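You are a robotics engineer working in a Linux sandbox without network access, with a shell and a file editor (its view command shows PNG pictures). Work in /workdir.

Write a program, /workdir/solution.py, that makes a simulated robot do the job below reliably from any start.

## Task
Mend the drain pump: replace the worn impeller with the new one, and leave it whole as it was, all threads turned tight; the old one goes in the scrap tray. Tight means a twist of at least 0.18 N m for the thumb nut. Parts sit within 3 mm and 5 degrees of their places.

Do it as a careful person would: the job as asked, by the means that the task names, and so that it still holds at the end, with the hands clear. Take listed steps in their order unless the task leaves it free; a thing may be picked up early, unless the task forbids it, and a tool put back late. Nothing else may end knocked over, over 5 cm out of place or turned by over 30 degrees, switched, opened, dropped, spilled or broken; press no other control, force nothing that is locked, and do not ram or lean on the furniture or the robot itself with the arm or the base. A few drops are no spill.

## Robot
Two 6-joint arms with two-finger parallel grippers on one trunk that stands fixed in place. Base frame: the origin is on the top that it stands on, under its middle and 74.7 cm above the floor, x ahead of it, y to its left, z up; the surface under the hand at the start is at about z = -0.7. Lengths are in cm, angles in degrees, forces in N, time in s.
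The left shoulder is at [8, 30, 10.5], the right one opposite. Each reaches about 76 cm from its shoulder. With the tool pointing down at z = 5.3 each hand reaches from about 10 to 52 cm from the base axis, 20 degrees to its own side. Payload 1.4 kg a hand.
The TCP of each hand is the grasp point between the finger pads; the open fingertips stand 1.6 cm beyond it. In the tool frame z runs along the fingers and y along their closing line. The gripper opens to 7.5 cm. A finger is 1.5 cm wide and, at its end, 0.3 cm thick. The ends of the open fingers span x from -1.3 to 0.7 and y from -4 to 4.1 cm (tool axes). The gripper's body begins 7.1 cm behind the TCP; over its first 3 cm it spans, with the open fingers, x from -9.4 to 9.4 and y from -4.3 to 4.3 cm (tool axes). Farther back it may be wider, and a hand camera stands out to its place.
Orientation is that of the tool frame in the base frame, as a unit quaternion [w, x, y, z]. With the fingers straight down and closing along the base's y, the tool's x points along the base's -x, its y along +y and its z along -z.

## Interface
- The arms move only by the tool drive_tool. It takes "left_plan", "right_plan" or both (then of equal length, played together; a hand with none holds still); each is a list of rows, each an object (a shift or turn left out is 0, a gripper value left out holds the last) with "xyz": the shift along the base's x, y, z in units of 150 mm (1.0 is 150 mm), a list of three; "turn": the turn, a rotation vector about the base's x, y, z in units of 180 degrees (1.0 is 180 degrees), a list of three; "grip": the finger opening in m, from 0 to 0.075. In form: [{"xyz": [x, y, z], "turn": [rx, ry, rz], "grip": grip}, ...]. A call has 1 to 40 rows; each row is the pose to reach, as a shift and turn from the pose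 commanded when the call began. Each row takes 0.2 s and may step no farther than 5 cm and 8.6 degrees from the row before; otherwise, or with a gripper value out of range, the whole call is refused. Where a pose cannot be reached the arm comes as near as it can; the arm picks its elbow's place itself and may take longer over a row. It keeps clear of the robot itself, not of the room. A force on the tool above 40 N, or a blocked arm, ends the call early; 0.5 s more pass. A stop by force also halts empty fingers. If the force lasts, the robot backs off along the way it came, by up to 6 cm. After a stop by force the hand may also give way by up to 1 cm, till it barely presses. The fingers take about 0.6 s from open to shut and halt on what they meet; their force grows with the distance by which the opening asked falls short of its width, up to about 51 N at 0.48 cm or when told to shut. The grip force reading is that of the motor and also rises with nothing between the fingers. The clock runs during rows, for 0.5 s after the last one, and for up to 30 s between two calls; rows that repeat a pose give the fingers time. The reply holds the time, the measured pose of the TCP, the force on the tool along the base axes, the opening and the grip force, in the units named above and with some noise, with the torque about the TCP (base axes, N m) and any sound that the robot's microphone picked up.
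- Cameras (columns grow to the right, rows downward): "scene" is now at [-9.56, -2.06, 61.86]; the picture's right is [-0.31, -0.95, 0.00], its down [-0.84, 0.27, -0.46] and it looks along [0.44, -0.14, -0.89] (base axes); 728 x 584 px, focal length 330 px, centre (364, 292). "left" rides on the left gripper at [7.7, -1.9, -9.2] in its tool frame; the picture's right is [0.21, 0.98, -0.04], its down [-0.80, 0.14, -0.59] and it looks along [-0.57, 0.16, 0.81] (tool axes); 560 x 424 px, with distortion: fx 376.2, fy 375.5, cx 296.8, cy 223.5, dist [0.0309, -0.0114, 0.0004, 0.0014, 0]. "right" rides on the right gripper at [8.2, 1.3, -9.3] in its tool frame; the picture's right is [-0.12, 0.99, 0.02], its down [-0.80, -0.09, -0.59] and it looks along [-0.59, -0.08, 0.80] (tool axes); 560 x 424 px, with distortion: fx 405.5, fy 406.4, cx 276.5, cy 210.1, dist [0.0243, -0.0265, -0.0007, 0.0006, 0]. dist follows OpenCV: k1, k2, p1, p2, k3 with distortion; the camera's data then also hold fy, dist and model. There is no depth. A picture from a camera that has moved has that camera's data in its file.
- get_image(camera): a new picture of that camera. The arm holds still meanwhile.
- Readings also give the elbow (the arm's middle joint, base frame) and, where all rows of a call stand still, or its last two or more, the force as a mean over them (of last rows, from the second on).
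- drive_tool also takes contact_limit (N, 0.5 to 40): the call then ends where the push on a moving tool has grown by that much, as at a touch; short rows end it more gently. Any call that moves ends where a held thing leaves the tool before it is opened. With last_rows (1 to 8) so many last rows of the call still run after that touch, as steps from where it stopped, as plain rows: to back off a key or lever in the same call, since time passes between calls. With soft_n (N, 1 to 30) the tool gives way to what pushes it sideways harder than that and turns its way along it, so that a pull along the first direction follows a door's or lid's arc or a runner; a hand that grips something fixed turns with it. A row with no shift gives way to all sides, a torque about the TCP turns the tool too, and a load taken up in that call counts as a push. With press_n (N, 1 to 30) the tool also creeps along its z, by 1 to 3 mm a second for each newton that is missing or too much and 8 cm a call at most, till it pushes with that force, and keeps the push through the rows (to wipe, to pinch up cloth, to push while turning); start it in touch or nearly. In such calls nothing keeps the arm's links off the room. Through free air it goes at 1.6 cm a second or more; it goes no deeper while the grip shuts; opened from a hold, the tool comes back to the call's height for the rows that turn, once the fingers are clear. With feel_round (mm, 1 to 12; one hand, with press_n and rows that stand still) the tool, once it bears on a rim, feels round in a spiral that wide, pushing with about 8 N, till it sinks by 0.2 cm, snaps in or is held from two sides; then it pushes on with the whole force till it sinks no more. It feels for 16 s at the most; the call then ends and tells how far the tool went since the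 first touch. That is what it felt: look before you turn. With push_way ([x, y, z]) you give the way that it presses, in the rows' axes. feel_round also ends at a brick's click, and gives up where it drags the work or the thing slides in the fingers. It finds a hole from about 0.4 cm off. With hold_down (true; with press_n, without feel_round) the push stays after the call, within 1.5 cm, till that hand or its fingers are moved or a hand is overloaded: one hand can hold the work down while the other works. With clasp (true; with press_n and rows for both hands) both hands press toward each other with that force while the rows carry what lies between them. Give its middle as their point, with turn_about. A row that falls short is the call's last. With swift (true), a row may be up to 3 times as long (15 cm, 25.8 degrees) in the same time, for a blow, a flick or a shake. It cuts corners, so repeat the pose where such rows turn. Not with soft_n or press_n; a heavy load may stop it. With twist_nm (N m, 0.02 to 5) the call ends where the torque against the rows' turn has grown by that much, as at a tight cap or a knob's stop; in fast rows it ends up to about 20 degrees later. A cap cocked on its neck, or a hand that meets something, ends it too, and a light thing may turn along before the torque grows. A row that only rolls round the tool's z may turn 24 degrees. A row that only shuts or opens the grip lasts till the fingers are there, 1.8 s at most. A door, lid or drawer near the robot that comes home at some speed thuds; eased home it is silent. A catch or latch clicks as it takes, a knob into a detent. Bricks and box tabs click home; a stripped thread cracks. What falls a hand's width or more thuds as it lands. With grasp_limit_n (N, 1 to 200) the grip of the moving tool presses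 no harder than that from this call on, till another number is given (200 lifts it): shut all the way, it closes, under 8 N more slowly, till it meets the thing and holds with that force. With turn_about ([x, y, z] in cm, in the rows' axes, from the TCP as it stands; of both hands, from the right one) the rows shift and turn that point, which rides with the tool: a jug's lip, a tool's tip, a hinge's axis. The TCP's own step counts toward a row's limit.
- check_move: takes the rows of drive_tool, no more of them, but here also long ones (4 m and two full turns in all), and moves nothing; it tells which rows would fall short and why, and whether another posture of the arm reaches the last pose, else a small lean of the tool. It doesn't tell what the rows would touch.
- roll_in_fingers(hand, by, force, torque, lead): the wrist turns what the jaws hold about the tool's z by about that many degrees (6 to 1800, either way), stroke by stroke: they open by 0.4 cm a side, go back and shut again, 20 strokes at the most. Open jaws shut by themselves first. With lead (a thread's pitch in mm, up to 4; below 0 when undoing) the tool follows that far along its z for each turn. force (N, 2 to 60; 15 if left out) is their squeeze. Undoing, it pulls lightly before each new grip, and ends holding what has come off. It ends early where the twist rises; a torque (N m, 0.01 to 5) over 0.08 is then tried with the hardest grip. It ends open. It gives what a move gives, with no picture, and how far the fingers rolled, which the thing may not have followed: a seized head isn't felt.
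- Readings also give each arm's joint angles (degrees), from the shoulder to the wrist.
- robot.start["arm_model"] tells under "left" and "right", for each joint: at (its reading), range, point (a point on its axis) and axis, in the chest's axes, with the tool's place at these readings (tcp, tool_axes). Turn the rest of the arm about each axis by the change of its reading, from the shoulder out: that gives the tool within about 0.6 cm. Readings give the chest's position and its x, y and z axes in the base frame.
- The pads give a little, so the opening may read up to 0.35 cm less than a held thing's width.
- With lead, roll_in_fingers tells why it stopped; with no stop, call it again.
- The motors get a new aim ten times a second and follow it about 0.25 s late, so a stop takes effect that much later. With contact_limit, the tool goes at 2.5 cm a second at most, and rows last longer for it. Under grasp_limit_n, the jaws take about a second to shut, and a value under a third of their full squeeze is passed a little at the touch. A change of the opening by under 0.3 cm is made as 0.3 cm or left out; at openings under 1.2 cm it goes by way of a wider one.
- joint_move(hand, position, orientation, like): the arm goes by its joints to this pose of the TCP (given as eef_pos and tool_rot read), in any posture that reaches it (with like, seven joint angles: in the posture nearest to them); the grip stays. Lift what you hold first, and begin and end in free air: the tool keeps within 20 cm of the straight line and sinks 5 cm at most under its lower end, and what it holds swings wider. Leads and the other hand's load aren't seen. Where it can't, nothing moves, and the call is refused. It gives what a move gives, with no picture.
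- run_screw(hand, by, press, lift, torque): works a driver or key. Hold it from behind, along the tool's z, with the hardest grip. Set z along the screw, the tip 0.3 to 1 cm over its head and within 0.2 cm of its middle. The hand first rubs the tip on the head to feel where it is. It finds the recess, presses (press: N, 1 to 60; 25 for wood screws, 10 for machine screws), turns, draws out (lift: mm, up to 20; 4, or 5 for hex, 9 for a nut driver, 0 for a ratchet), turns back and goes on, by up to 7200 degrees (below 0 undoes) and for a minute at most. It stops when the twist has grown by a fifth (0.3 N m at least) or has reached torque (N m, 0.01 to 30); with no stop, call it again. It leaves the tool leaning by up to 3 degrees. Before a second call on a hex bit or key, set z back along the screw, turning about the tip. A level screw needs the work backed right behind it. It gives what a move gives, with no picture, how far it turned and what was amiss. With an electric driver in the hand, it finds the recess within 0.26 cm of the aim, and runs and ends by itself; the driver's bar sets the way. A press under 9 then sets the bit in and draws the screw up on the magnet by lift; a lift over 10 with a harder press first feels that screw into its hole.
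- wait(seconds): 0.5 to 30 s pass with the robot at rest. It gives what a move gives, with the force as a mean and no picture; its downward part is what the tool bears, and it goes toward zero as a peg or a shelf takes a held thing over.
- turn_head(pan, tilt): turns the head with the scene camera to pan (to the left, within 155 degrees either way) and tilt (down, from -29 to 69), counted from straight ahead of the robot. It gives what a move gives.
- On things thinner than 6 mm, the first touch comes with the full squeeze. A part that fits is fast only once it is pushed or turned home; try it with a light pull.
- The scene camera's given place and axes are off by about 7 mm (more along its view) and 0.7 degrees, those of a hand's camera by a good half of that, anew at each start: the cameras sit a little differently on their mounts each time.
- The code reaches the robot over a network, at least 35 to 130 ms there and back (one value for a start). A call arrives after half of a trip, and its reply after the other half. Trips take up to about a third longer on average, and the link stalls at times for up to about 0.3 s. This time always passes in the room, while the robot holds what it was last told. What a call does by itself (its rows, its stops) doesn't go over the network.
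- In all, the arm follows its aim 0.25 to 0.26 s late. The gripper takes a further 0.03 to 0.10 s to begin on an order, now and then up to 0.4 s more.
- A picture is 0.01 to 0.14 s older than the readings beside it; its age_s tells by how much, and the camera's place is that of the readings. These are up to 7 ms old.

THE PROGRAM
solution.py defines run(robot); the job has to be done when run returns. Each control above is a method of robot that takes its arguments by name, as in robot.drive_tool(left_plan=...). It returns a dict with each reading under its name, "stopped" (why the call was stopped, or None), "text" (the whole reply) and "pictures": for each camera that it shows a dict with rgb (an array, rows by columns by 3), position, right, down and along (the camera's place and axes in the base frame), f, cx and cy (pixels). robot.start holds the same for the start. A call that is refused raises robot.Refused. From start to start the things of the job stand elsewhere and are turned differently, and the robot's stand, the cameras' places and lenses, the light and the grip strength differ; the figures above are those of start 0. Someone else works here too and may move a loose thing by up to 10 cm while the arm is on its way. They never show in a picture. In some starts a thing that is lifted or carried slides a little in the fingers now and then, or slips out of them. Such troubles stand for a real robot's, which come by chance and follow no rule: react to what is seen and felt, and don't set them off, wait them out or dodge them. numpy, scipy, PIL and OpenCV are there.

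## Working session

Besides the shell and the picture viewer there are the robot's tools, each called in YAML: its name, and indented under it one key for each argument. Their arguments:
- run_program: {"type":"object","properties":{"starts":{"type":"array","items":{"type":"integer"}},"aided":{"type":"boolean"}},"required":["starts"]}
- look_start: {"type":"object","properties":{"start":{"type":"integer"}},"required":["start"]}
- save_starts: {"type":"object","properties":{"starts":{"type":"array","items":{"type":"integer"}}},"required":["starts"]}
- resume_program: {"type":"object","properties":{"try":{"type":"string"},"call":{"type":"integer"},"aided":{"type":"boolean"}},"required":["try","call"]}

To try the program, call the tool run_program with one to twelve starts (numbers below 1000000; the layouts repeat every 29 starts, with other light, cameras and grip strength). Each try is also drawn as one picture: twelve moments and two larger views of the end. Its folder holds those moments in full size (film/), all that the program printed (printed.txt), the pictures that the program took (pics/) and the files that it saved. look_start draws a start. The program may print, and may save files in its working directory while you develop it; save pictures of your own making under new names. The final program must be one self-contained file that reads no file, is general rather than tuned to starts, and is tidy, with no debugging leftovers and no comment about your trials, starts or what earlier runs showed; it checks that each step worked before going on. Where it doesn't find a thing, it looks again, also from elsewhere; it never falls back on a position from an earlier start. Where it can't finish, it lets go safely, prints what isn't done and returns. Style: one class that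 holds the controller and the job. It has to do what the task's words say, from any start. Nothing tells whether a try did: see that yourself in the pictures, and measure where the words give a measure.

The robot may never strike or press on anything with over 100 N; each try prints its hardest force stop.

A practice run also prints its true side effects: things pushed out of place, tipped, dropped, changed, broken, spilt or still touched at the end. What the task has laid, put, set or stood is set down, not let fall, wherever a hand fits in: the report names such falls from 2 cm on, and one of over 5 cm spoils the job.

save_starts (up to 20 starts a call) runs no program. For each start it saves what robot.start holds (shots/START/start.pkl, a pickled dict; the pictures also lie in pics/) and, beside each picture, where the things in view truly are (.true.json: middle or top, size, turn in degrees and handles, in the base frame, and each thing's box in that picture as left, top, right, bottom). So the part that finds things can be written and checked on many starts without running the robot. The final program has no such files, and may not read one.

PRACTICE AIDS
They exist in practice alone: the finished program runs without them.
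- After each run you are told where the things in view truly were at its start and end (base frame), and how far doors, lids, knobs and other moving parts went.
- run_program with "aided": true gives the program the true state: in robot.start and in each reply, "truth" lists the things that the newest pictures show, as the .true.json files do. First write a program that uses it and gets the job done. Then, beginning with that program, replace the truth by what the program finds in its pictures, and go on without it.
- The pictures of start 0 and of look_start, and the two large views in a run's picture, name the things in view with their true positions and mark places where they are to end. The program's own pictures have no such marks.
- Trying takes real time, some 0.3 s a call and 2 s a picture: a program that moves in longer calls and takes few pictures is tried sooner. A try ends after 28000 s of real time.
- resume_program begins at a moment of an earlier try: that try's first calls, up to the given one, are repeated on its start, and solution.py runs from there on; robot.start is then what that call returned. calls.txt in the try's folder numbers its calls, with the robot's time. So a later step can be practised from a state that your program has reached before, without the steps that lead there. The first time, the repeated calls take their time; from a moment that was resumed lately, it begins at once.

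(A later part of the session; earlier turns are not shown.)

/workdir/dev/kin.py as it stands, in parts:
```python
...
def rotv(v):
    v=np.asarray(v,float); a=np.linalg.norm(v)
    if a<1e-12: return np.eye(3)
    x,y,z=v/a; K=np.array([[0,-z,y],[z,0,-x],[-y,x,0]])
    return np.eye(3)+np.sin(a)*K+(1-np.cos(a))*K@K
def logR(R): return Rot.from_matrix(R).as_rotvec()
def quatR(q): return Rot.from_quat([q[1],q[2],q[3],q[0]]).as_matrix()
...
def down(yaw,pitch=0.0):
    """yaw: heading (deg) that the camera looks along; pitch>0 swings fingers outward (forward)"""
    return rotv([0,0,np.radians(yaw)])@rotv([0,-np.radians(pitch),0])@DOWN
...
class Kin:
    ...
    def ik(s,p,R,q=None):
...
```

```bash
cd /workdir; cat > dev/base.py <<'E'
import pickle, os, time
np.set_printoptions(precision=2,suppress=True,linewidth=200)
class X:
    def __init__(s,robot):
        s.r=robot; s.o=robot.start; s.log=[]
        s.kin={h:Kin(robot.start,h) for h in ('left','right')} if 'arm_model' in robot.start else None
    def pose(s,h): return np.array(s.o[h+'_eef_pos']),quatR(s.o[h+'_tool_rot'])
    def q(s,h): return np.array(s.o[h+'_joint angles'])[J]
    def call(s,name,**k):
        o=getattr(s.r,name)(**k)
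        if 'left_eef_pos' in o: s.o=o
        s.log.append((name,k,o)); return o
    def show(s,h,tag=''):
        o=s.o; p,R=s.pose(h)
        print(len(s.log),tag,'t',o['time_s'],p,'z',np.degrees(R[:2,2]),'q',s.q(h),'F',o[h+'_ft_force'],'T',o[h+'_wrist_torque'],'gap',o[h+'_finger_gap'],o[h+'_finger_force'],o['stopped'])
    def rel(s,h,d=(0,0,0),w=(0,0,0),grip=None,step=3.0,hold=0,**k):
        d=np.array(d,float); w=np.array(w,float)
        n=int(max(1,np.ceil(np.linalg.norm(d)/step),np.ceil(np.degrees(np.linalg.norm(w))/8)))
        rows=[]
        for i in list(range(1,n+1))+[n]*hold:
            r={'xyz':(d*i/n/15).tolist(),'turn':(w*i/n/np.pi).tolist()}
            if grip is not None: r['grip']=grip/100
            rows.append(r)
        return s.call('drive_tool',**{h+'_plan':rows},**k)
    def go(s,h,p,R,n=1,**k):
        for i in range(n):
            p0,R0=s.pose(h); s.rel(h,np.array(p)-p0,logR(R@R0.T),**k); s.show(h,'go')
    def pic(s,c):
        o=s.call('get_image',camera=c); return o['pictures'][c]
    def save(s): pickle.dump((s.r.start,s.log),open('log.pkl','wb'))
E
cat > dev/e1.py <<'E'
def run(robot):
    x=X(robot); h='right'
    print(os.getcwd(), os.path.exists('/workdir/dev/kin.py'), dir(robot))
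    try:
        x.go(h,[26,-22,16],down(20),2)
        print(x.o['text']); print({k:type(v) for k,v in x.o.items()}, x.o['pictures'].keys())
        x.go(h,[21,-12,17],down(45),2); o=x.call('get_image',camera=h); print(o['text'],o.keys())
        x.go(h,[18.8,-5.2,16],down(60),3); x.pic(h)
        x.go(h,[18.8,-5.2,16],down(-7),2); x.pic(h)
        x.go(h,[18.8,-5.2,14],down(-7),2); x.pic(h)
        x.pic('scene')
        for g in (5,2.5,0):
            x.rel(h,grip=g,hold=2); x.show(h); x.pic(h)
        x.rel(h,grip=7.5)
        x.go(h,[18.3,-10.2,14],down(-7),2); x.pic(h)
        x.go(h,[20,-10.2,20],down(0,20),1); x.pic(h)
        x.go(h,[30,-10.2,22],down(0,20),1); x.pic(h)
        x.go(h,[30,3,22],down(0,20),1); x.pic(h)
        x.go(h,[26,3,14],down(0,20),1); x.pic(h)
        print(x.o.get('truth'))
    finally: x.save()
E
cat dev/kin.py dev/base.py dev/e1.py > solution.py
```

```text
(no output)
```

run_program:
  starts: [0]
  aided: true

```text
start 0: the program ran to its end; ended at 26 s after 34 calls; force stops 0; side effects: none; picture: runs/003_start0/film.png
truly, at the start (base frame, cm): new impeller middle [18.8, 7.9, 0.5], turned -106.0 degrees; pump housing middle [17.3, -5.0, 8.1], turned -97.0 degrees; clamp bar middle [18.8, -5.2, 8.8], turned -97.0 degrees; thumb nut middle [19.4, -0.1, 9.6], turned 3.0 degrees; thumb nut middle [18.3, -10.2, 9.6], turned -112.0 degrees; scrap top [21.8, -32.7, -0.3], turned -82.0 degrees; scrap tray middle [21.8, -32.7, 0.8], turned -82.0 degrees; dust filter middle [35.2, -37.6, 0.2], turned -97.0 degrees; leaflet middle [44.2, -4.7, 13.6], turned -94.0 degrees; trim sleeve middle [-3.0, -38.2, 2.2], turned -97.0 degrees
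truly, at the end (base frame, cm): new impeller middle [18.8, 7.9, 0.5], turned -106.0 degrees; pump housing middle [17.3, -5.0, 8.1], turned -97.0 degrees; clamp bar middle [18.8, -5.2, 8.8], turned -97.0 degrees; thumb nut middle [19.4, -0.1, 9.6], turned 3.0 degrees; thumb nut middle [18.3, -10.2, 9.6], turned -112.0 degrees; leaflet middle [44.2, -4.7, 13.6], turned -94.0 degrees; scrap tray middle [21.8, -32.7, 0.8], turned -82.0 degrees; dust filter middle [35.2, -37.6, 0.2], turned -97.0 degrees
[0.8, -0.3, 0.5] T [0.03, 0.01, 0.0] gap 7.5 0.0 None
17  t 13.9 [18.73 -5.31 14.01] z [-0.01 -0.11] q [54.7  5.3 95.7 79.2 90.1 61.9] F [0.6, 0.1, -0.1] T [-0.02, 0.05, -0.02] gap 5.0 0.2 None
19  t 15.4 [18.73 -5.31 14.  ] z [ 0.33 -0.25] q [54.9  5.3 95.6 79.2 90.3 62. ] F [-0.3, -0.1, -0.8] T [0.01, 0.03, 0.03] gap 2.5 0.0 None
21  t 16.9 [18.79 -5.3  14.04] z [ 0.34 -0.02] q [54.8  5.2 95.7 79.  90.3 62. ] F [1.1, -0.3, -0.1] T [-0.03, -0.02, 0.01] gap 0.0 39.3 None
24 go t 19.2 [18.29 -9.91 14.1 ] z [-0.01 -0.11] q [ 49.6  -3.1 104.1  79.2  90.   56.3] F [0.5, 0.6, 0.4] T [0.0, -0.03, -0.01] gap 7.5 0.1 None
25 go t 20.0 [ 18.27 -10.38  14.01] z [0.24 0.1 ] q [ 49.   -4.3 105.3  78.8  90.1  56.2] F [1.1, 1.4, 1.6] T [-0.03, -0.02, -0.03] gap 7.5 0.2 None
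27 go t 21.2 [ 19.96 -10.28  19.73] z [18.87 -0.15] q [ 57.4  -8.6  95.   83.2 106.2  56.1] F [0.8, 1.2, 0.1] T [0.01, 0.03, -0.03] gap 7.5 0.1 None
29 go t 22.8 [ 29.98 -10.23  22.18] z [20.28  0.31] q [ 41.7   5.1  76.2  82.7 103.5  39.4] F [-2.3, -1.9, -3.4] T [0.01, -0.02, -0.01] gap 7.5 0.0 None
31 go t 24.1 [30.02 -3.36 21.99] z [19.86  0.51] q [ 49.8  17.8  61.   87.4 105.   47.6] F [-1.0, -2.2, -3.5] T [0.03, 0.0, 0.04] gap 7.5 0.1 None
33 go t 25.6 [26.2   3.16 14.36] z [19.74  0.21] q [ 60.6  21.4  74.   74.2 107.4  59.2] F [-0.2, -0.6, -0.6] T [-0.04, 0.03, 0.04] gap 7.5 0.0 None
[{'name': 'new impeller', 'centre': [18.8, 7.9, 0.5], 'size': [4.3, 4.3, 2.3], 'yaw': -106.0, 'tilt': 0, 'foot_top_z': [-0.7, 1.7]}, {'name': 'pump housing', 'centre': [17.3, -5.0, 8.1], 'size': [6.7, 9.8, 6.1], 'yaw': -97.0, 'tilt': 0, 'foot_top_z': [5.0, 11.1]}, {'name': 'clamp bar', 'centre': [18.8, -5.2, 8.8], 'size': [12.9, 4.1, 1.3], 'yaw': -97.0, 'tilt': 0, 'foot_top_z': [8.1, 9.4]}, {'name': 'thumb nut', 'centre': [19.4, -0.1, 9.6], 'size': [2.4, 2.4, 1.9], 'yaw': 3.0, 'tilt': 0, 'foot_top_z': [8.7, 10.5]}, {'name': 'thumb nut', 'centre': [18.3, -10.2, 9.6], 'size': [2.4, 2.4, 1.9], 'yaw': -112.0, 'tilt': 0, 'foot_top_z': [8.7, 10.6]}, {'name': 'scrap', 'top': [21.8, -32.7, -0.3], 'size': [12.4, 9.4], 'yaw': -82.0}, {'name': 'leaflet', 'centre': [44.2, -4.7, 13.6], 'size': [45.3, 20.8, 28.6], 'yaw': -94.0, 'tilt': 0, 'foot_top_z': [-0.7, 27.9]}, {'name': 'scrap tray', 'centre': [21.8, -32.7, 0.8], 'size': [13.0, 10.0, 3.0], 'yaw': -82.0, 'tilt': 0, 'foot_top_z': [-0.7, 2.3]}, {'name': 'dust filter', 'centre': [35.2, -37.6, 0.2], 'size': [9.4, 9.4, 1.7], 'yaw': -97.0, 'tilt': 0, 'foot_top_z': [-0.7, 1.0]}]
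```

```bash
cd /workdir; ls runs/003_start0 runs/003_start0/pics; head -c 3500 runs/003_start0/printed.txt; head -5 runs/003_start0/calls.txt
cat > dev/sheet.py <<'E'
import sys
from PIL import Image, ImageDraw
def sheet(files,out,cols=3,scale=1.0,crop=None):
    ims=[Image.open(f).convert('RGB') if isinstance(f,str) else Image.fromarray(f) for f in files]
    if crop: ims=[i.crop(crop) for i in ims]
    w,h=ims[0].size; w=int(w*scale);h=int(h*scale)
    W=Image.new('RGB',(w*min(cols,len(ims)),h*((len(ims)+cols-1)//cols)))
    for i,im in enumerate(ims):
        im=im.resize((w,h),Image.LANCZOS)
        ImageDraw.Draw(im).text((3,3),files[i].split('/')[-1] if isinstance(files[i],str) else str(i),fill=(255,255,0))
        W.paste(im,(w*(i%cols),h*(i//cols)))
    W.save(out)
if __name__=='__main__':
    sheet(sys.argv[3:],'/workdir/tmp/s.png',int(sys.argv[1]),float(sys.argv[2]))
E
python3 dev/sheet.py 3 1 runs/003_start0/pics/*right.png
```

```text
runs/003_start0:
calls.txt
film
film.png
log.pkl
pics
printed.txt
solution.py

runs/003_start0/pics:
000_left.json
000_left.png
000_right.json
000_right.png
000_scene.json
000_scene.png
005_right.json
005_right.png
010_right.json
010_right.png
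013_right.json
013_right.png
017_right.json
017_right.png
018_scene.json
018_scene.png
020_right.json
020_right.png
022_right.json
022_right.png
024_right.json
024_right.png
029_right.json
029_right.png
031_right.json
031_right.png
033_right.json
033_right.png
036_right.json
036_right.png
038_right.json
038_right.png
/workdir/runs/003_start0 True ['Refused', '__class__', '__copy__', '__deepcopy__', '__delattr__', '__dict__', '__dir__', '__doc__', '__eq__', '__firstlineno__', '__format__', '__ge__', '__getattr__', '__getattribute__', '__getstate__', '__gt__', '__hash__', '__init__', '__init_subclass__', '__le__', '__lt__', '__module__', '__ne__', '__new__', '__reduce__', '__reduce_ex__', '__repr__', '__setattr__', '__sizeof__', '__static_attributes__', '__str__', '__subclasshook__', '__weakref__', '_answer', '_n', 'start']
1 go t 1.4 [ 25.9  -22.05  15.73] z [-0.51  0.26] q [21.2 -2.4 99.7 83.1 89.6  1.2] F [-1.8, -1.3, -2.1] T [-0.01, -0.04, 0.01] gap 7.5 0.1 None
2 go t 2.2 [ 26.1  -22.    16.16] z [ 0.4  -0.28] q [21.7 -2.4 98.5 83.6 90.4  1.6] F [-0.2, -0.6, -0.5] T [0.01, 0.02, -0.04] gap 7.5 0.0 None
time_s: 2.2
left_eef_pos: [39.81, 29.63, 11.28]
left_tool_rot: [-0.005, 0.0, 1.0, -0.002]
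left_ft_force: [-0.3, 0.1, -0.7]
left_wrist_torque: [0.02, 0.02, -0.02]
left_finger_gap: 7.5
left_finger_force: 0.0
left_joint angles: [0.5, 25.3, 0.0, 76.5, 78.9, 89.8, 0.5]
left_elbow: [19.29, 29.9, 34.39]
right_eef_pos: [26.1, -22.0, 16.16]
right_tool_rot: [0.003, -0.174, 0.985, -0.003]
right_ft_force: [-0.2, -0.6, -0.5]
right_wrist_torque: [0.01, 0.02, -0.04]
right_finger_gap: 7.5
right_finger_force: 0.0
right_joint angles: [21.7, -2.4, 0.0, 98.5, 83.6, 90.4, 1.6]
right_elbow: [6.9, -29.7, 36.9]
right joints allow a turn about the tool's z of: [120.0, -130.0]
chest position: [-0.02, 0.0, 10.49]
chest axes: [[1.0, 0.0, 0.0], [0.0, 1.0, 0.0], [0.0, 0.0, 1.0]]
head pan, tilt: [-17.8, 62.4]
{'stopped': <class 'NoneType'>, 'text': <class 'str'>, 'time_s': <class 'float'>, 'left_eef_pos': <class 'list'>, 'left_tool_rot': <class 'list'>, 'left_ft_force': <class 'list'>, 'left_wrist_torque': <class 'list'>, 'left_finger_gap': <class 'float'>, 'left_finger_force': <class 'float'>, 'left_joint angles': <class 'list'>, 'left_elbow': <class 'list'>, 'right_eef_pos': <class 'list'>, 'right_tool_rot': <class 'list'>, 'right_ft_force': <class 'list'>, 'right_wrist_torque': <class 'list'>, 'right_finger_gap': <class 'float'>, 'right_finger_force': <class 'float'>, 'right_joint angles': <class 'list'>, 'right_elbow': <class 'list'>, "right joints allow a turn about the tool's z of": <class 'list'>, 'chest position': <class 'list'>, 'chest axes': <class 'list'>, 'head pan, tilt': <class 'list'>, 'truth': <class 'list'>, 'pictures': <class 'dict'>} dict_keys([])
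3 go t 3.7 [ 21.03 -11.95  16.97] z [0.12 0.3 ] q [49.3  1.8 92.5 85.3 89.9  4.6] F [-1.3, -0.8, -1.0] T [0.01, -0.05, 0.0] gap 7.5 0.0 None
4 go t 4.5 [ 20.95 -11.94  17.03] z [0. 0.] q [49.5  2.1 92.2 85.8 90.   4.4] F [-0.9, 0.2, -0.8] T [0.0, 0.02, -0.03] gap 7.5 0.0 None
taken dict_keys(['stopped', 'text', 'taken', 'truth', 'pictures'])
6 go t 5.8 [18.87 -5.46 16.13] z [-0.19 -0.37] q [61.9 11.7 83.5 85.2 90.   2.6] F [-1.8, -2.4, -1.9] T [-0.02, 0.01, -0.05] gap 7.5 0.1 None
7 go t 6.5 [18.75 -5.17 16.05] z [ 0.06 -0.1 ] q [62.5 11.8 83.4 84.8 90.1  2.3] F [-2.1, -3.6, -2.2] T [0.0, -0.03, 0.0] gap 7.5 0.0 None
8 go t 7.3 [18.79 -5.14 16.04] z [0.26 0.02] q [62.5 11.8 83.5 84.7 90.2  2.1] F [-0.6, -0.4, -0.7] T [0.02, 0.02, 0.01] gap 7.5 0.0 None
10 go t 9.9 [18.84 -4.96 15.79] z [ 0.22 -0.24] q [55.1  6.5 90.2 83.4 90.2 61.6] F [0.4, 0.9, -0.9] T [0.05, 0.0, 0.03] gap 7.5 0.1 None
11 go t 10.7 [18.91 -5.22 15.97] z [-0.21  0.24] q [54.4  5.8 90.6 83.5 89.8 61.6] F [-0.7, 0.7, -0.4] T [-0.02, -0.01, 0.01] gap 71 1.4 s drive_tool
2 2.2 s drive_tool
3 3.7 s drive_tool
4 4.5 s drive_tool
5 4.6 s get_image
```

View /workdir/tmp/s.png

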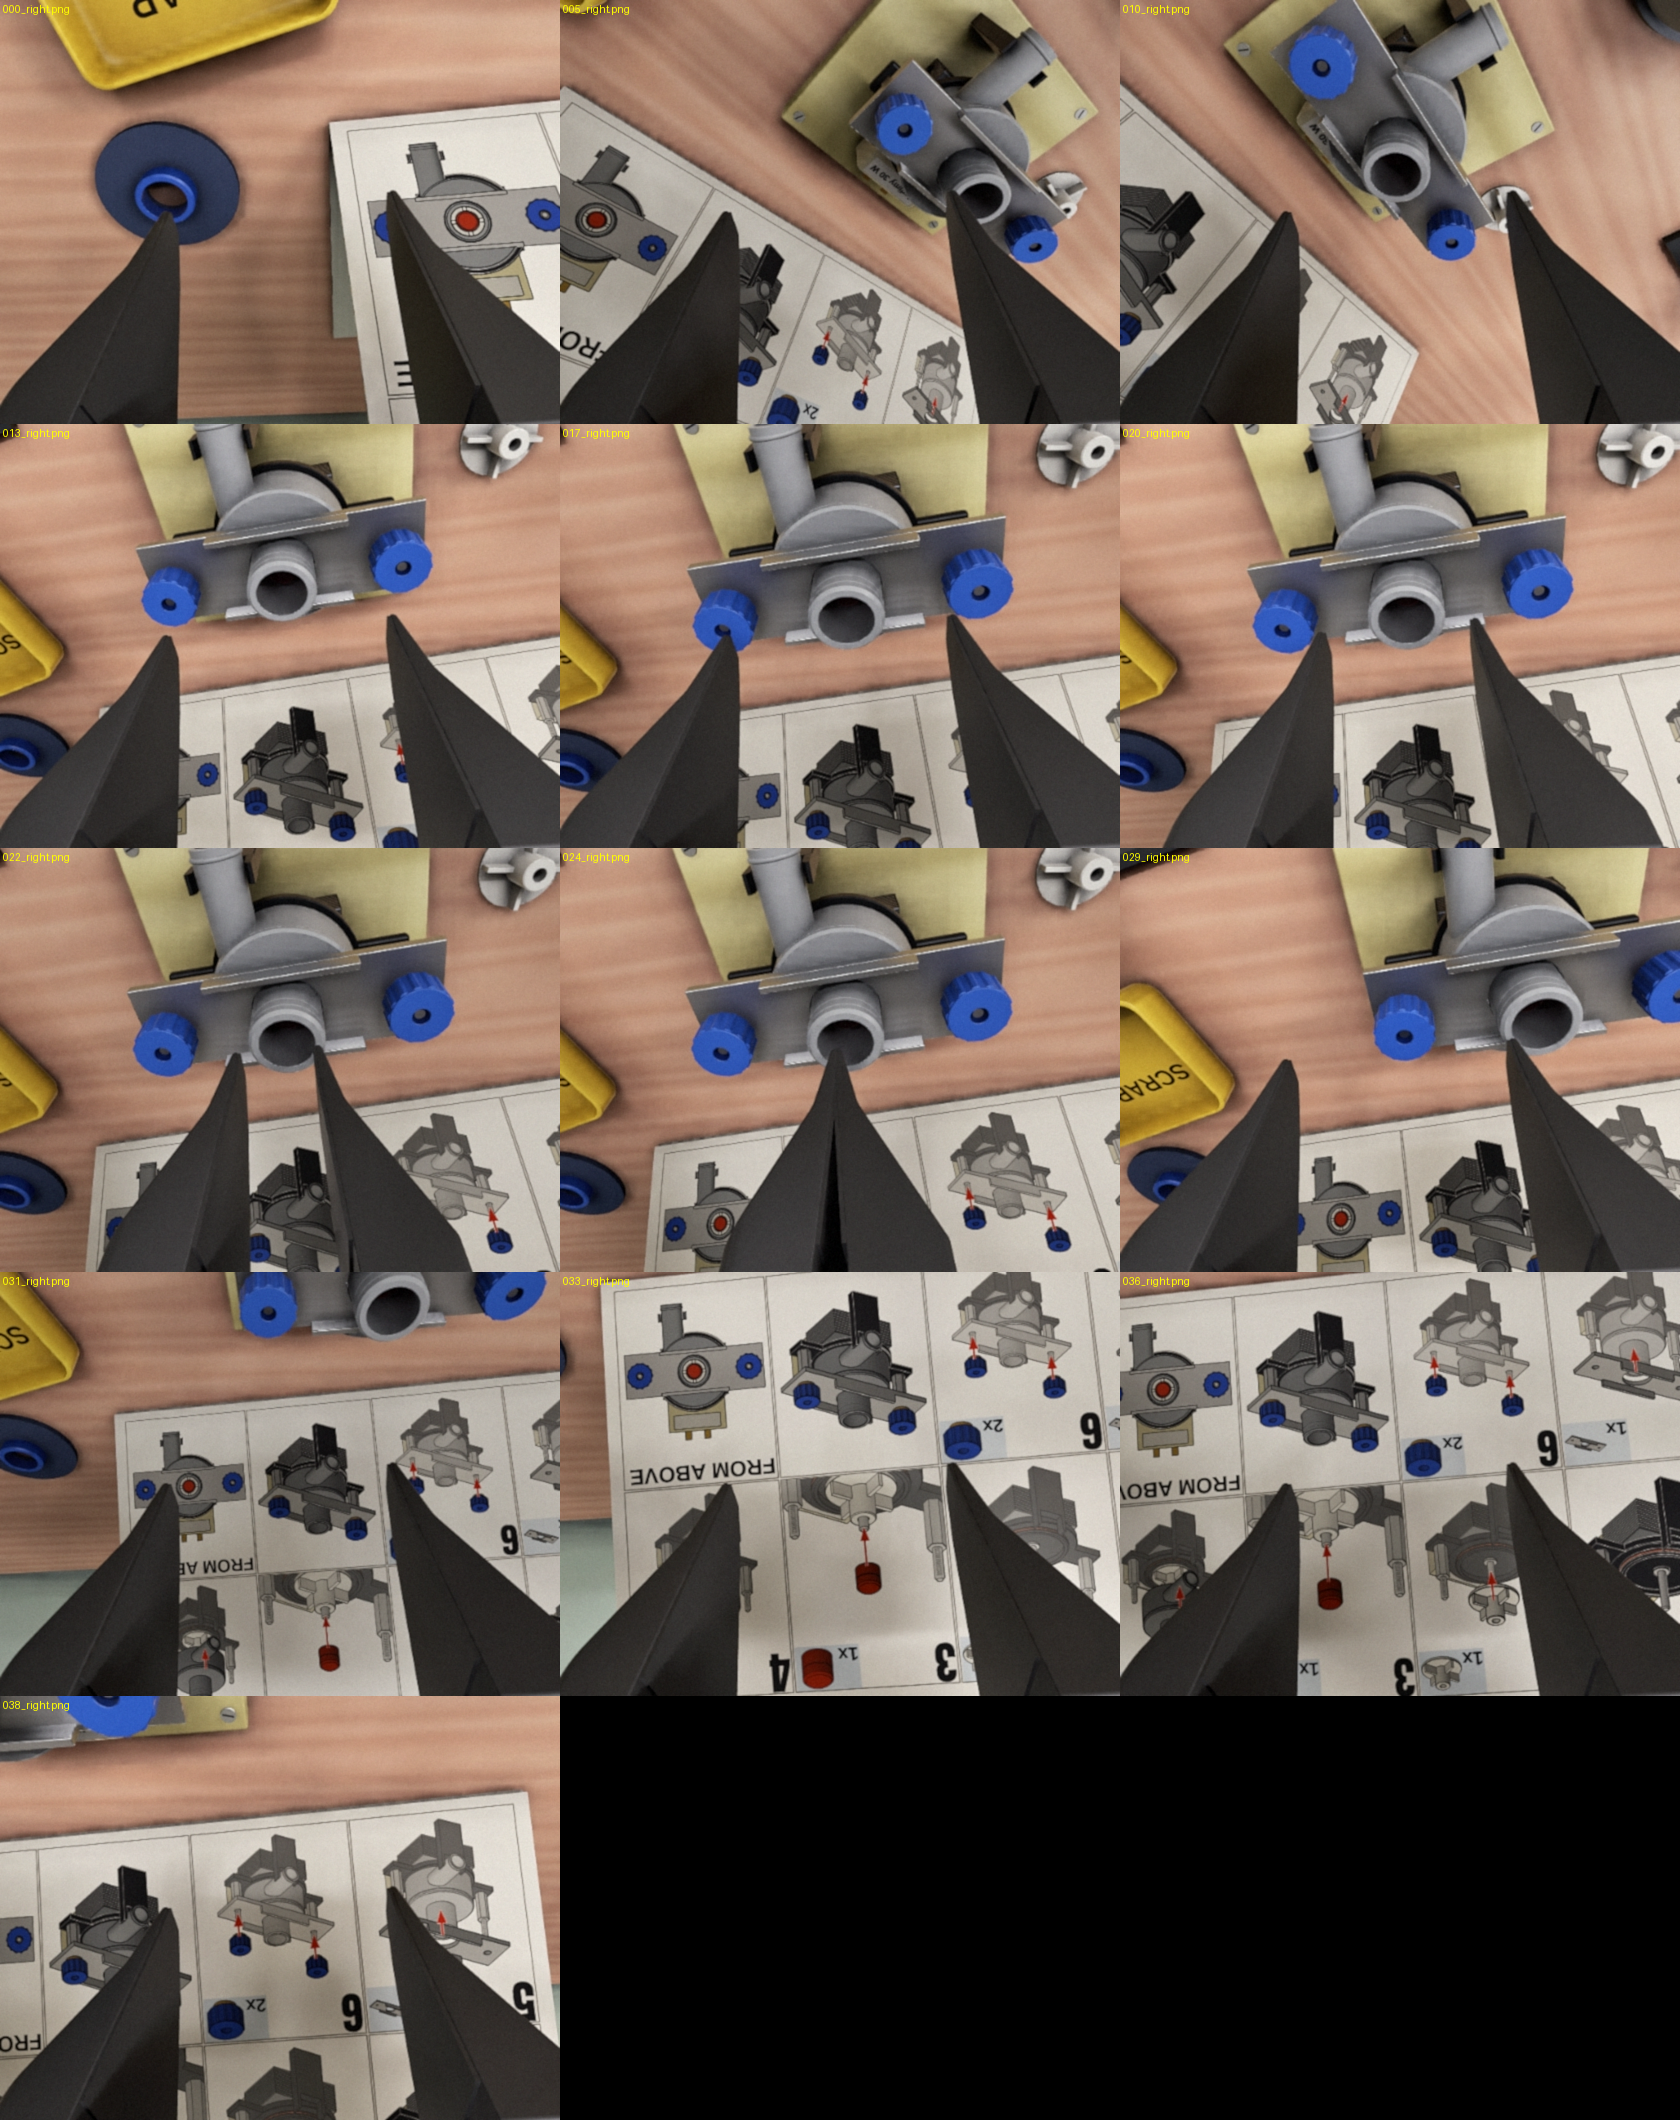

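```bash
cd /workdir; cat > dev/vis.py <<'E'
import numpy as np, cv2, pickle, sys, glob
sys.path.insert(0,'/workdir/dev')
from kin import *
from sheet import sheet
np.set_printoptions(precision=3,suppress=True,linewidth=200)
def camR(c):
    u,_,v=np.linalg.svd(np.array([c['right'],c['down'],c['along']],float).T); return u@v
def Kd(c): return np.array([[c['f'],0,c['cx']],[0,c.get('fy',c['f']),c['cy']],[0,0,1]]),np.array(c.get('dist',np.zeros(5)),float)
def proj(c,P,R=None,t=None):
    R=camR(c) if R is None else R; t=np.array(c['position']) if t is None else t
    X=(np.atleast_2d(P)-t)@R; K,d=Kd(c)
    x=X[:,0]/X[:,2]; y=X[:,1]/X[:,2]; r=x*x+y*y; g=1+d[0]*r+d[1]*r*r
    return np.c_[K[0,0]*(x*g+2*d[2]*x*y+d[3]*(r+2*x*x))+K[0,2],K[1,1]*(y*g+d[2]*(r+2*y*y)+2*d[3]*x*y)+K[1,2]]
def load(run):
    st,log=pickle.load(open(glob.glob(f'/workdir/runs/{run}*/log.pkl')[0],'rb'))
    o=st; out=[]
    for i,(n,k,r) in enumerate(log):
        if 'left_eef_pos' in r: o=r
        if n=='get_image': out.append((i+1,k['camera'],r['pictures'][k['camera']],o,r.get('truth')))
    return st,log,out
E
cat > tmp/t.py <<'E'
import sys; sys.path.insert(0,'/workdir/dev')
from vis import *
st,log,pics=load('003')
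ims=[]
for i,cam,c,o,t in pics:
    if cam!='right' or i>27: continue
    im=cv2.resize(c['rgb'],None,fx=2,fy=2,interpolation=cv2.INTER_CUBIC)
    p=np.array(o['right_eef_pos']);R=quatR(o['right_tool_rot']);g=o['right_finger_gap']/2
    P=[[19.4,-.1,10.5],[18.3,-10.2,10.6],[18.85,-5.15,11.1],[18.8,7.9,1.7],p+R@[0,g,1.6],p+R@[0,-g,1.6],p]
    for u in proj(c,np.array(P)): cv2.drawMarker(im,tuple(np.round(u*2+.5).astype(int).tolist()),(255,0,0),cv2.MARKER_CROSS,12,1)
    ims.append(im); print(i,c['position'],c['along'],R.T@(c['position']-p),R.T@c['along'])
sheet([ims[k] for k in (1,3,6,7)],'tmp/s.png',2,0.8)
E
python3 tmp/t.py
```

```text
5 [ 14.3  -16.81  26.42] [ 0.474  0.358 -0.804] [ 8.143  1.278 -9.39 ] [-0.588 -0.084  0.804]
9 [ 13.62 -11.6   25.4 ] [ 0.366  0.47  -0.803] [ 8.145  1.285 -9.385] [-0.587 -0.084  0.805]
12 [11.03 -2.93 25.37] [ 0.571 -0.154 -0.806] [ 8.145  1.316 -9.361] [-0.589 -0.084  0.803]
15 [10.82 -3.   23.38] [ 0.574 -0.158 -0.804] [ 8.114  1.286 -9.39 ] [-0.587 -0.084  0.805]
18 [10.83 -3.01 23.38] [ 0.573 -0.158 -0.804] [ 8.125  1.27  -9.374] [-0.588 -0.083  0.804]
20 [10.77 -2.97 23.33] [ 0.577 -0.16  -0.801] [ 8.13   1.303 -9.386] [-0.587 -0.085  0.805]
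22 [10.82 -2.95 23.36] [ 0.577 -0.158 -0.801] [ 8.146  1.333 -9.368] [-0.588 -0.084  0.805]
26 [10.31 -8.09 23.38] [ 0.576 -0.156 -0.803] [ 8.149  1.292 -9.399] [-0.587 -0.084  0.805]
```

View /workdir/tmp/s.png

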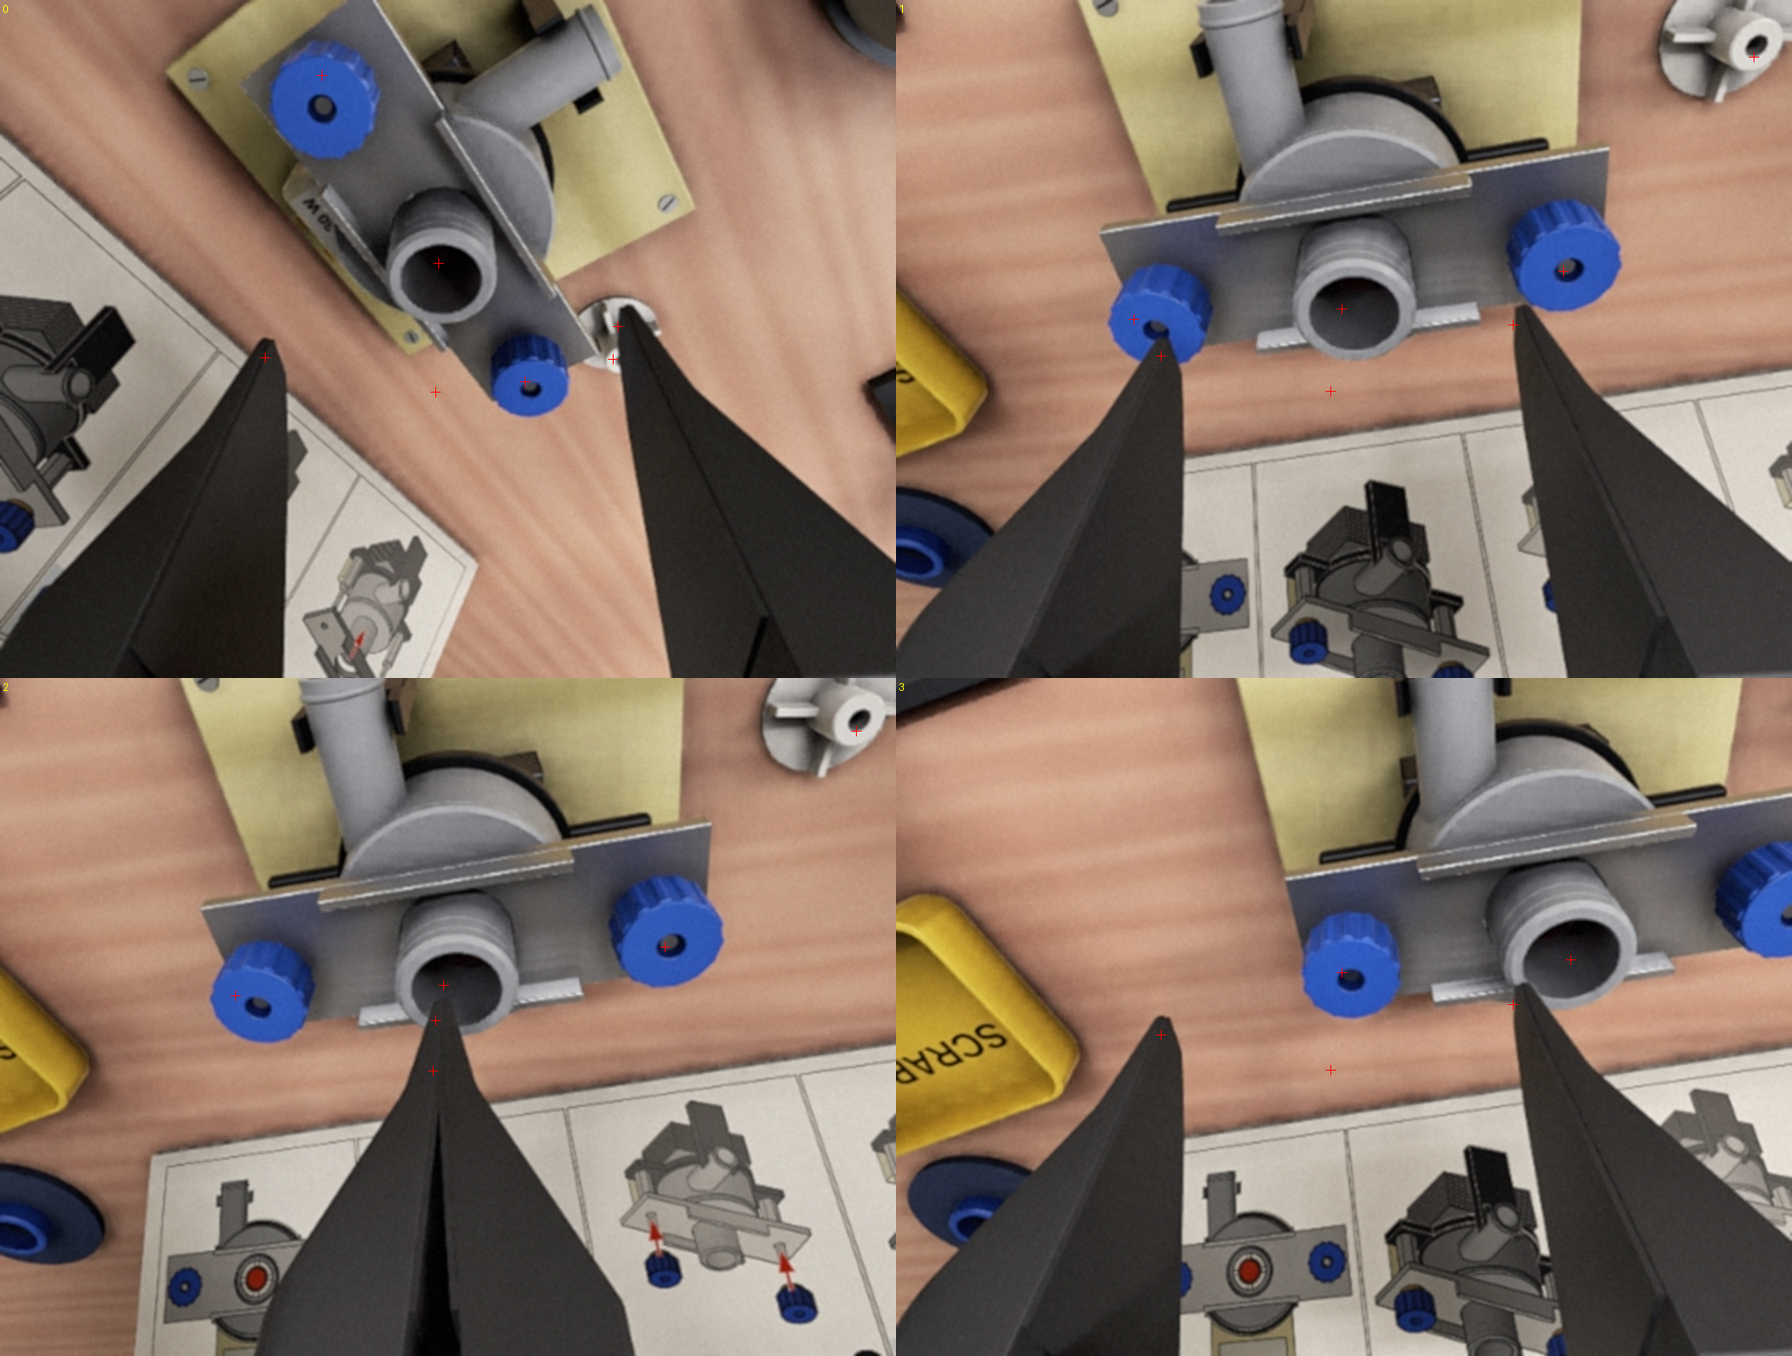

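```bash
cd /workdir; cat >> dev/base.py <<'E'
    def truth(s,*names):
        for t in s.o.get('truth',[]):
            if any(n in t['name'] for n in names): print('    ',t['name'],t.get('centre'),t.get('size'),t.get('yaw'),t.get('tilt'),t.get('foot_top_z'))
    def extra(s):
        print('    >>',[l for l in s.o['text'].split('\n') if not l.startswith(('left_','right_','chest','head','time_s','right joints','left joints'))])
    def aim(s,h,target,dist,az,el):
        """pose of hand h whose camera looks at target along heading az, el degrees down"""
        c=s.r.start['pictures'][h]; p0=np.array(s.r.start[h+'_eef_pos']); R0=quatR(s.r.start[h+'_tool_rot'])
        cp=R0.T@(c['position']-p0); al=R0.T@c['along']
        R=down(az,90-el-np.degrees(np.arctan2(-al[0],al[2]))+12)
        d=rotv([0,0,np.radians(az)])@[np.cos(np.radians(el)),0,-np.sin(np.radians(el))]
        return np.array(target)-dist*d-R@cp,R
E
cat > dev/e2.py <<'E'
def run(robot):
    x=X(robot); h='right'
    try:
        x.go(h,[26,-22,16],down(20),1,grip=3.6)
        p,R=x.aim('left',[18.3,-10.2,11],26,-80,20); print(x.kin['left'].ik(p,R))
        x.go('left',[22,25,16],down(-20,20))
        x.go('left',p,R,2)
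        x.go(h,[18.3,-10.1,14],down(20),2); x.pic(h); x.pic('left')
        x.go(h,[18.3,-10.1,10.7],down(20),3); x.pic(h); x.pic('left')
        x.rel(h,grip=0,grasp_limit_n=15); x.show(h); x.extra(); x.pic(h); x.pic('left')
        for i in range(8):
            x.call('roll_in_fingers',hand=h,by=-360,lead=-1.0,force=30); x.show(h,'roll'); x.extra(); x.pic(h); x.pic('left'); x.truth('nut')
            if x.o['right_finger_force']>5: break
        x.rel(h,[0,0,2]); x.show(h); x.extra(); x.truth('nut');  x.pic(h); x.pic('left')
    finally: x.save()
E
cat dev/kin.py dev/base.py dev/e2.py > solution.py
```

```text
(no output)
```

run_program:
  starts: [0]
  aided: true

```text
start 0: the program ran to its end; ended at 196 s after 28 calls; force stops 0; side effects: none; picture: runs/004_start0/film.png
truly, at the start (base frame, cm): new impeller middle [18.8, 7.9, 0.5], turned -106.0 degrees; pump housing middle [17.3, -5.0, 8.1], turned -97.0 degrees; clamp bar middle [18.8, -5.2, 8.8], turned -97.0 degrees; thumb nut middle [19.4, -0.1, 9.6], turned 3.0 degrees; thumb nut middle [18.3, -10.2, 9.6], turned -112.0 degrees; scrap top [21.8, -32.7, -0.3], turned -82.0 degrees; scrap tray middle [21.8, -32.7, 0.8], turned -82.0 degrees; dust filter middle [35.2, -37.6, 0.2], turned -97.0 degrees; leaflet middle [44.2, -4.7, 13.6], turned -94.0 degrees; trim sleeve middle [-3.0, -38.2, 2.2], turned -97.0 degrees
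truly, at the end (base frame, cm): new impeller middle [18.8, 7.9, 0.5], turned -106.0 degrees; pump housing middle [17.3, -4.9, 8.1], turned -96.0 degrees; clamp bar middle [18.8, -5.1, 8.8], turned -97.0 degrees; shaft clip middle [18.8, -5.2, 8.3], turned -97.0 degrees; thumb nut middle [19.4, -0.1, 9.6], turned 3.0 degrees; thumb nut middle [18.3, -10.2, 9.8], turned -37.0 degrees; worn impeller middle [18.8, -5.2, 6.4], turned -97.0 degrees; scrap top [21.8, -32.7, -0.3], turned -82.0 degrees; leaflet middle [44.2, -4.7, 13.6], turned -94.0 degrees; scrap tray middle [21.8, -32.7, 0.8], turned -82.0 degrees; dust filter middle [35.2, -37.6, 0.2], turned -97.0 degrees; trim sleeve middle [-3.0, -38.2, 2.2], turned -97.0 degrees
 -24.7 118.4  41.3  77.  -12.9] F [-0.7, 1.8, -1.0] T [0.04, 0.01, 0.06] gap 7.5 0.0 None
4 go t 6.8 [17.89  2.35 19.31] z [  7.18 -41.17] q [ 61.  -24.  117.5  41.3  76.2 -13.2] F [-1.0, -0.3, 0.4] T [0.02, 0.04, 0.09] gap 7.5 0.1 None
5 go t 8.4 [ 18.1  -10.08  14.27] z [-0.47  0.03] q [ 52.6  -0.4 101.1  79.7  89.6  32.5] F [-0.3, -1.4, -1.7] T [0.01, 0.06, 0.03] gap 3.6 0.0 None
6 go t 9.2 [18.49 -9.91 14.13] z [0.41 0.3 ] q [ 52.4  -0.4 101.2  78.6  90.1  32.7] F [0.1, 0.8, 1.4] T [-0.01, 0.01, 0.0] gap 3.6 0.1 None
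9 go t 10.3 [ 18.45 -10.06  10.76] z [0.45 0.08] q [ 52.5  -0.5 108.9  71.2  90.3  32.7] F [1.2, 2.5, 1.4] T [-0.03, 0.01, -0.01] gap 3.6 0.0 None
10 go t 11.1 [ 18.36 -10.08  10.69] z [0.23 0.04] q [ 52.6  -0.3 109.   71.2  90.2  32.3] F [0.4, -0.8, 0.3] T [0.01, -0.03, -0.01] gap 3.6 0.1 None
11 go t 11.9 [ 18.28 -10.14  10.66] z [-0.09 -0.13] q [ 52.5  -0.3 109.   71.4  90.1  32.4] F [0.0, 0.2, 0.3] T [-0.01, 0.01, 0.01] gap 3.6 0.0 None
14  t 13.9 [ 18.22 -10.21  10.59] z [-0.17 -0.38] q [ 52.5  -0.1 109.1  71.4  90.1  32.4] F [0.6, -0.1, -0.2] T [0.08, 0.0, 0.04] gap 2.36 13.0 None
    >> []
17 roll t 94.4 [ 19.03 -10.8   10.84] z [ 0.31 -2.74] q [ 49.5  -0.6 109.   73.4  92.1  46.1] F [1.8, -1.7, 2.2] T [0.08, 0.05, -0.05] gap 7.48 0.2 None
    >> ['fingers rolled: -280.0', 'strokes: 6']
     thumb nut [19.4, -0.1, 9.6] [2.4, 2.4, 1.9] 3.0 0 [8.7, 10.5]
     thumb nut [18.3, -10.2, 9.7] [2.4, 2.4, 1.9] -179.0 0 [8.8, 10.7]
20 roll t 171.5 [ 18.63 -10.53  12.4 ] z [ 1.31 -2.63] q [ 51.9  -0.4 105.2  76.5  92.6  39.9] F [1.7, -0.7, 2.0] T [0.1, 0.0, -0.04] gap 7.48 0.1 None
    >> ['fingers rolled: -121.0', 'strokes: 3']
     thumb nut [19.4, -0.1, 9.6] [2.4, 2.4, 1.9] 3.0 0 [8.7, 10.5]
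     thumb nut [18.3, -10.2, 9.8] [2.4, 2.4, 1.9] -66.0 0 [8.8, 10.7]
23 roll t 195.1 [ 18.4  -10.03  12.65] z [ 1.8  -0.76] q [ 48.7 -10.2 113.2  76.3  91.9  94.4] F [-0.2, -0.3, 1.1] T [-0.02, 0.06, 0.01] gap 0.0 39.8 the grip shut on nothing
    >> ['fingers rolled: -28.0', 'strokes: 1', 'stopped: the grip shut on nothing']
     thumb nut [19.4, -0.1, 9.6] [2.4, 2.4, 1.9] 3.0 0 [8.7, 10.5]
     thumb nut [18.3, -10.2, 9.8] [2.4, 2.4, 1.9] -37.0 0 [8.8, 10.7]
26  t 196.1 [ 18.32 -10.16  14.2 ] z [ 1.56 -1.03] q [ 48.7 -10.  109.5  80.2  91.9  94.4] F [-0.1, -0.4, -1.4] T [0.05, 0.01, 0.0] gap 0.0 39.2 None
    >> []
     thumb nut [19.4, -0.1, 9.6] [2.4, 2.4, 1.9] 3.0 0 [8.7, 10.5]
     thumb nut [18.3, -10.2, 9.8] [2.4, 2.4, 1.9] -37.0 0 [8.8, 10.7]
```

```bash
cd /workdir; ls runs/004_start0/pics/*png; python3 dev/sheet.py 4 0.9 $(ls runs/004_start0/pics/*.png | sed -n 4,15p)
```

```text
runs/004_start0/pics/000_left.png
runs/004_start0/pics/000_right.png
runs/004_start0/pics/000_scene.png
runs/004_start0/pics/008_right.png
runs/004_start0/pics/009_left.png
runs/004_start0/pics/014_right.png
runs/004_start0/pics/015_left.png
runs/004_start0/pics/017_right.png
runs/004_start0/pics/018_left.png
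runs/004_start0/pics/021_right.png
runs/004_start0/pics/022_left.png
runs/004_start0/pics/025_right.png
runs/004_start0/pics/026_left.png
runs/004_start0/pics/029_right.png
runs/004_start0/pics/030_left.png
runs/004_start0/pics/032_right.png
runs/004_start0/pics/033_left.png
```

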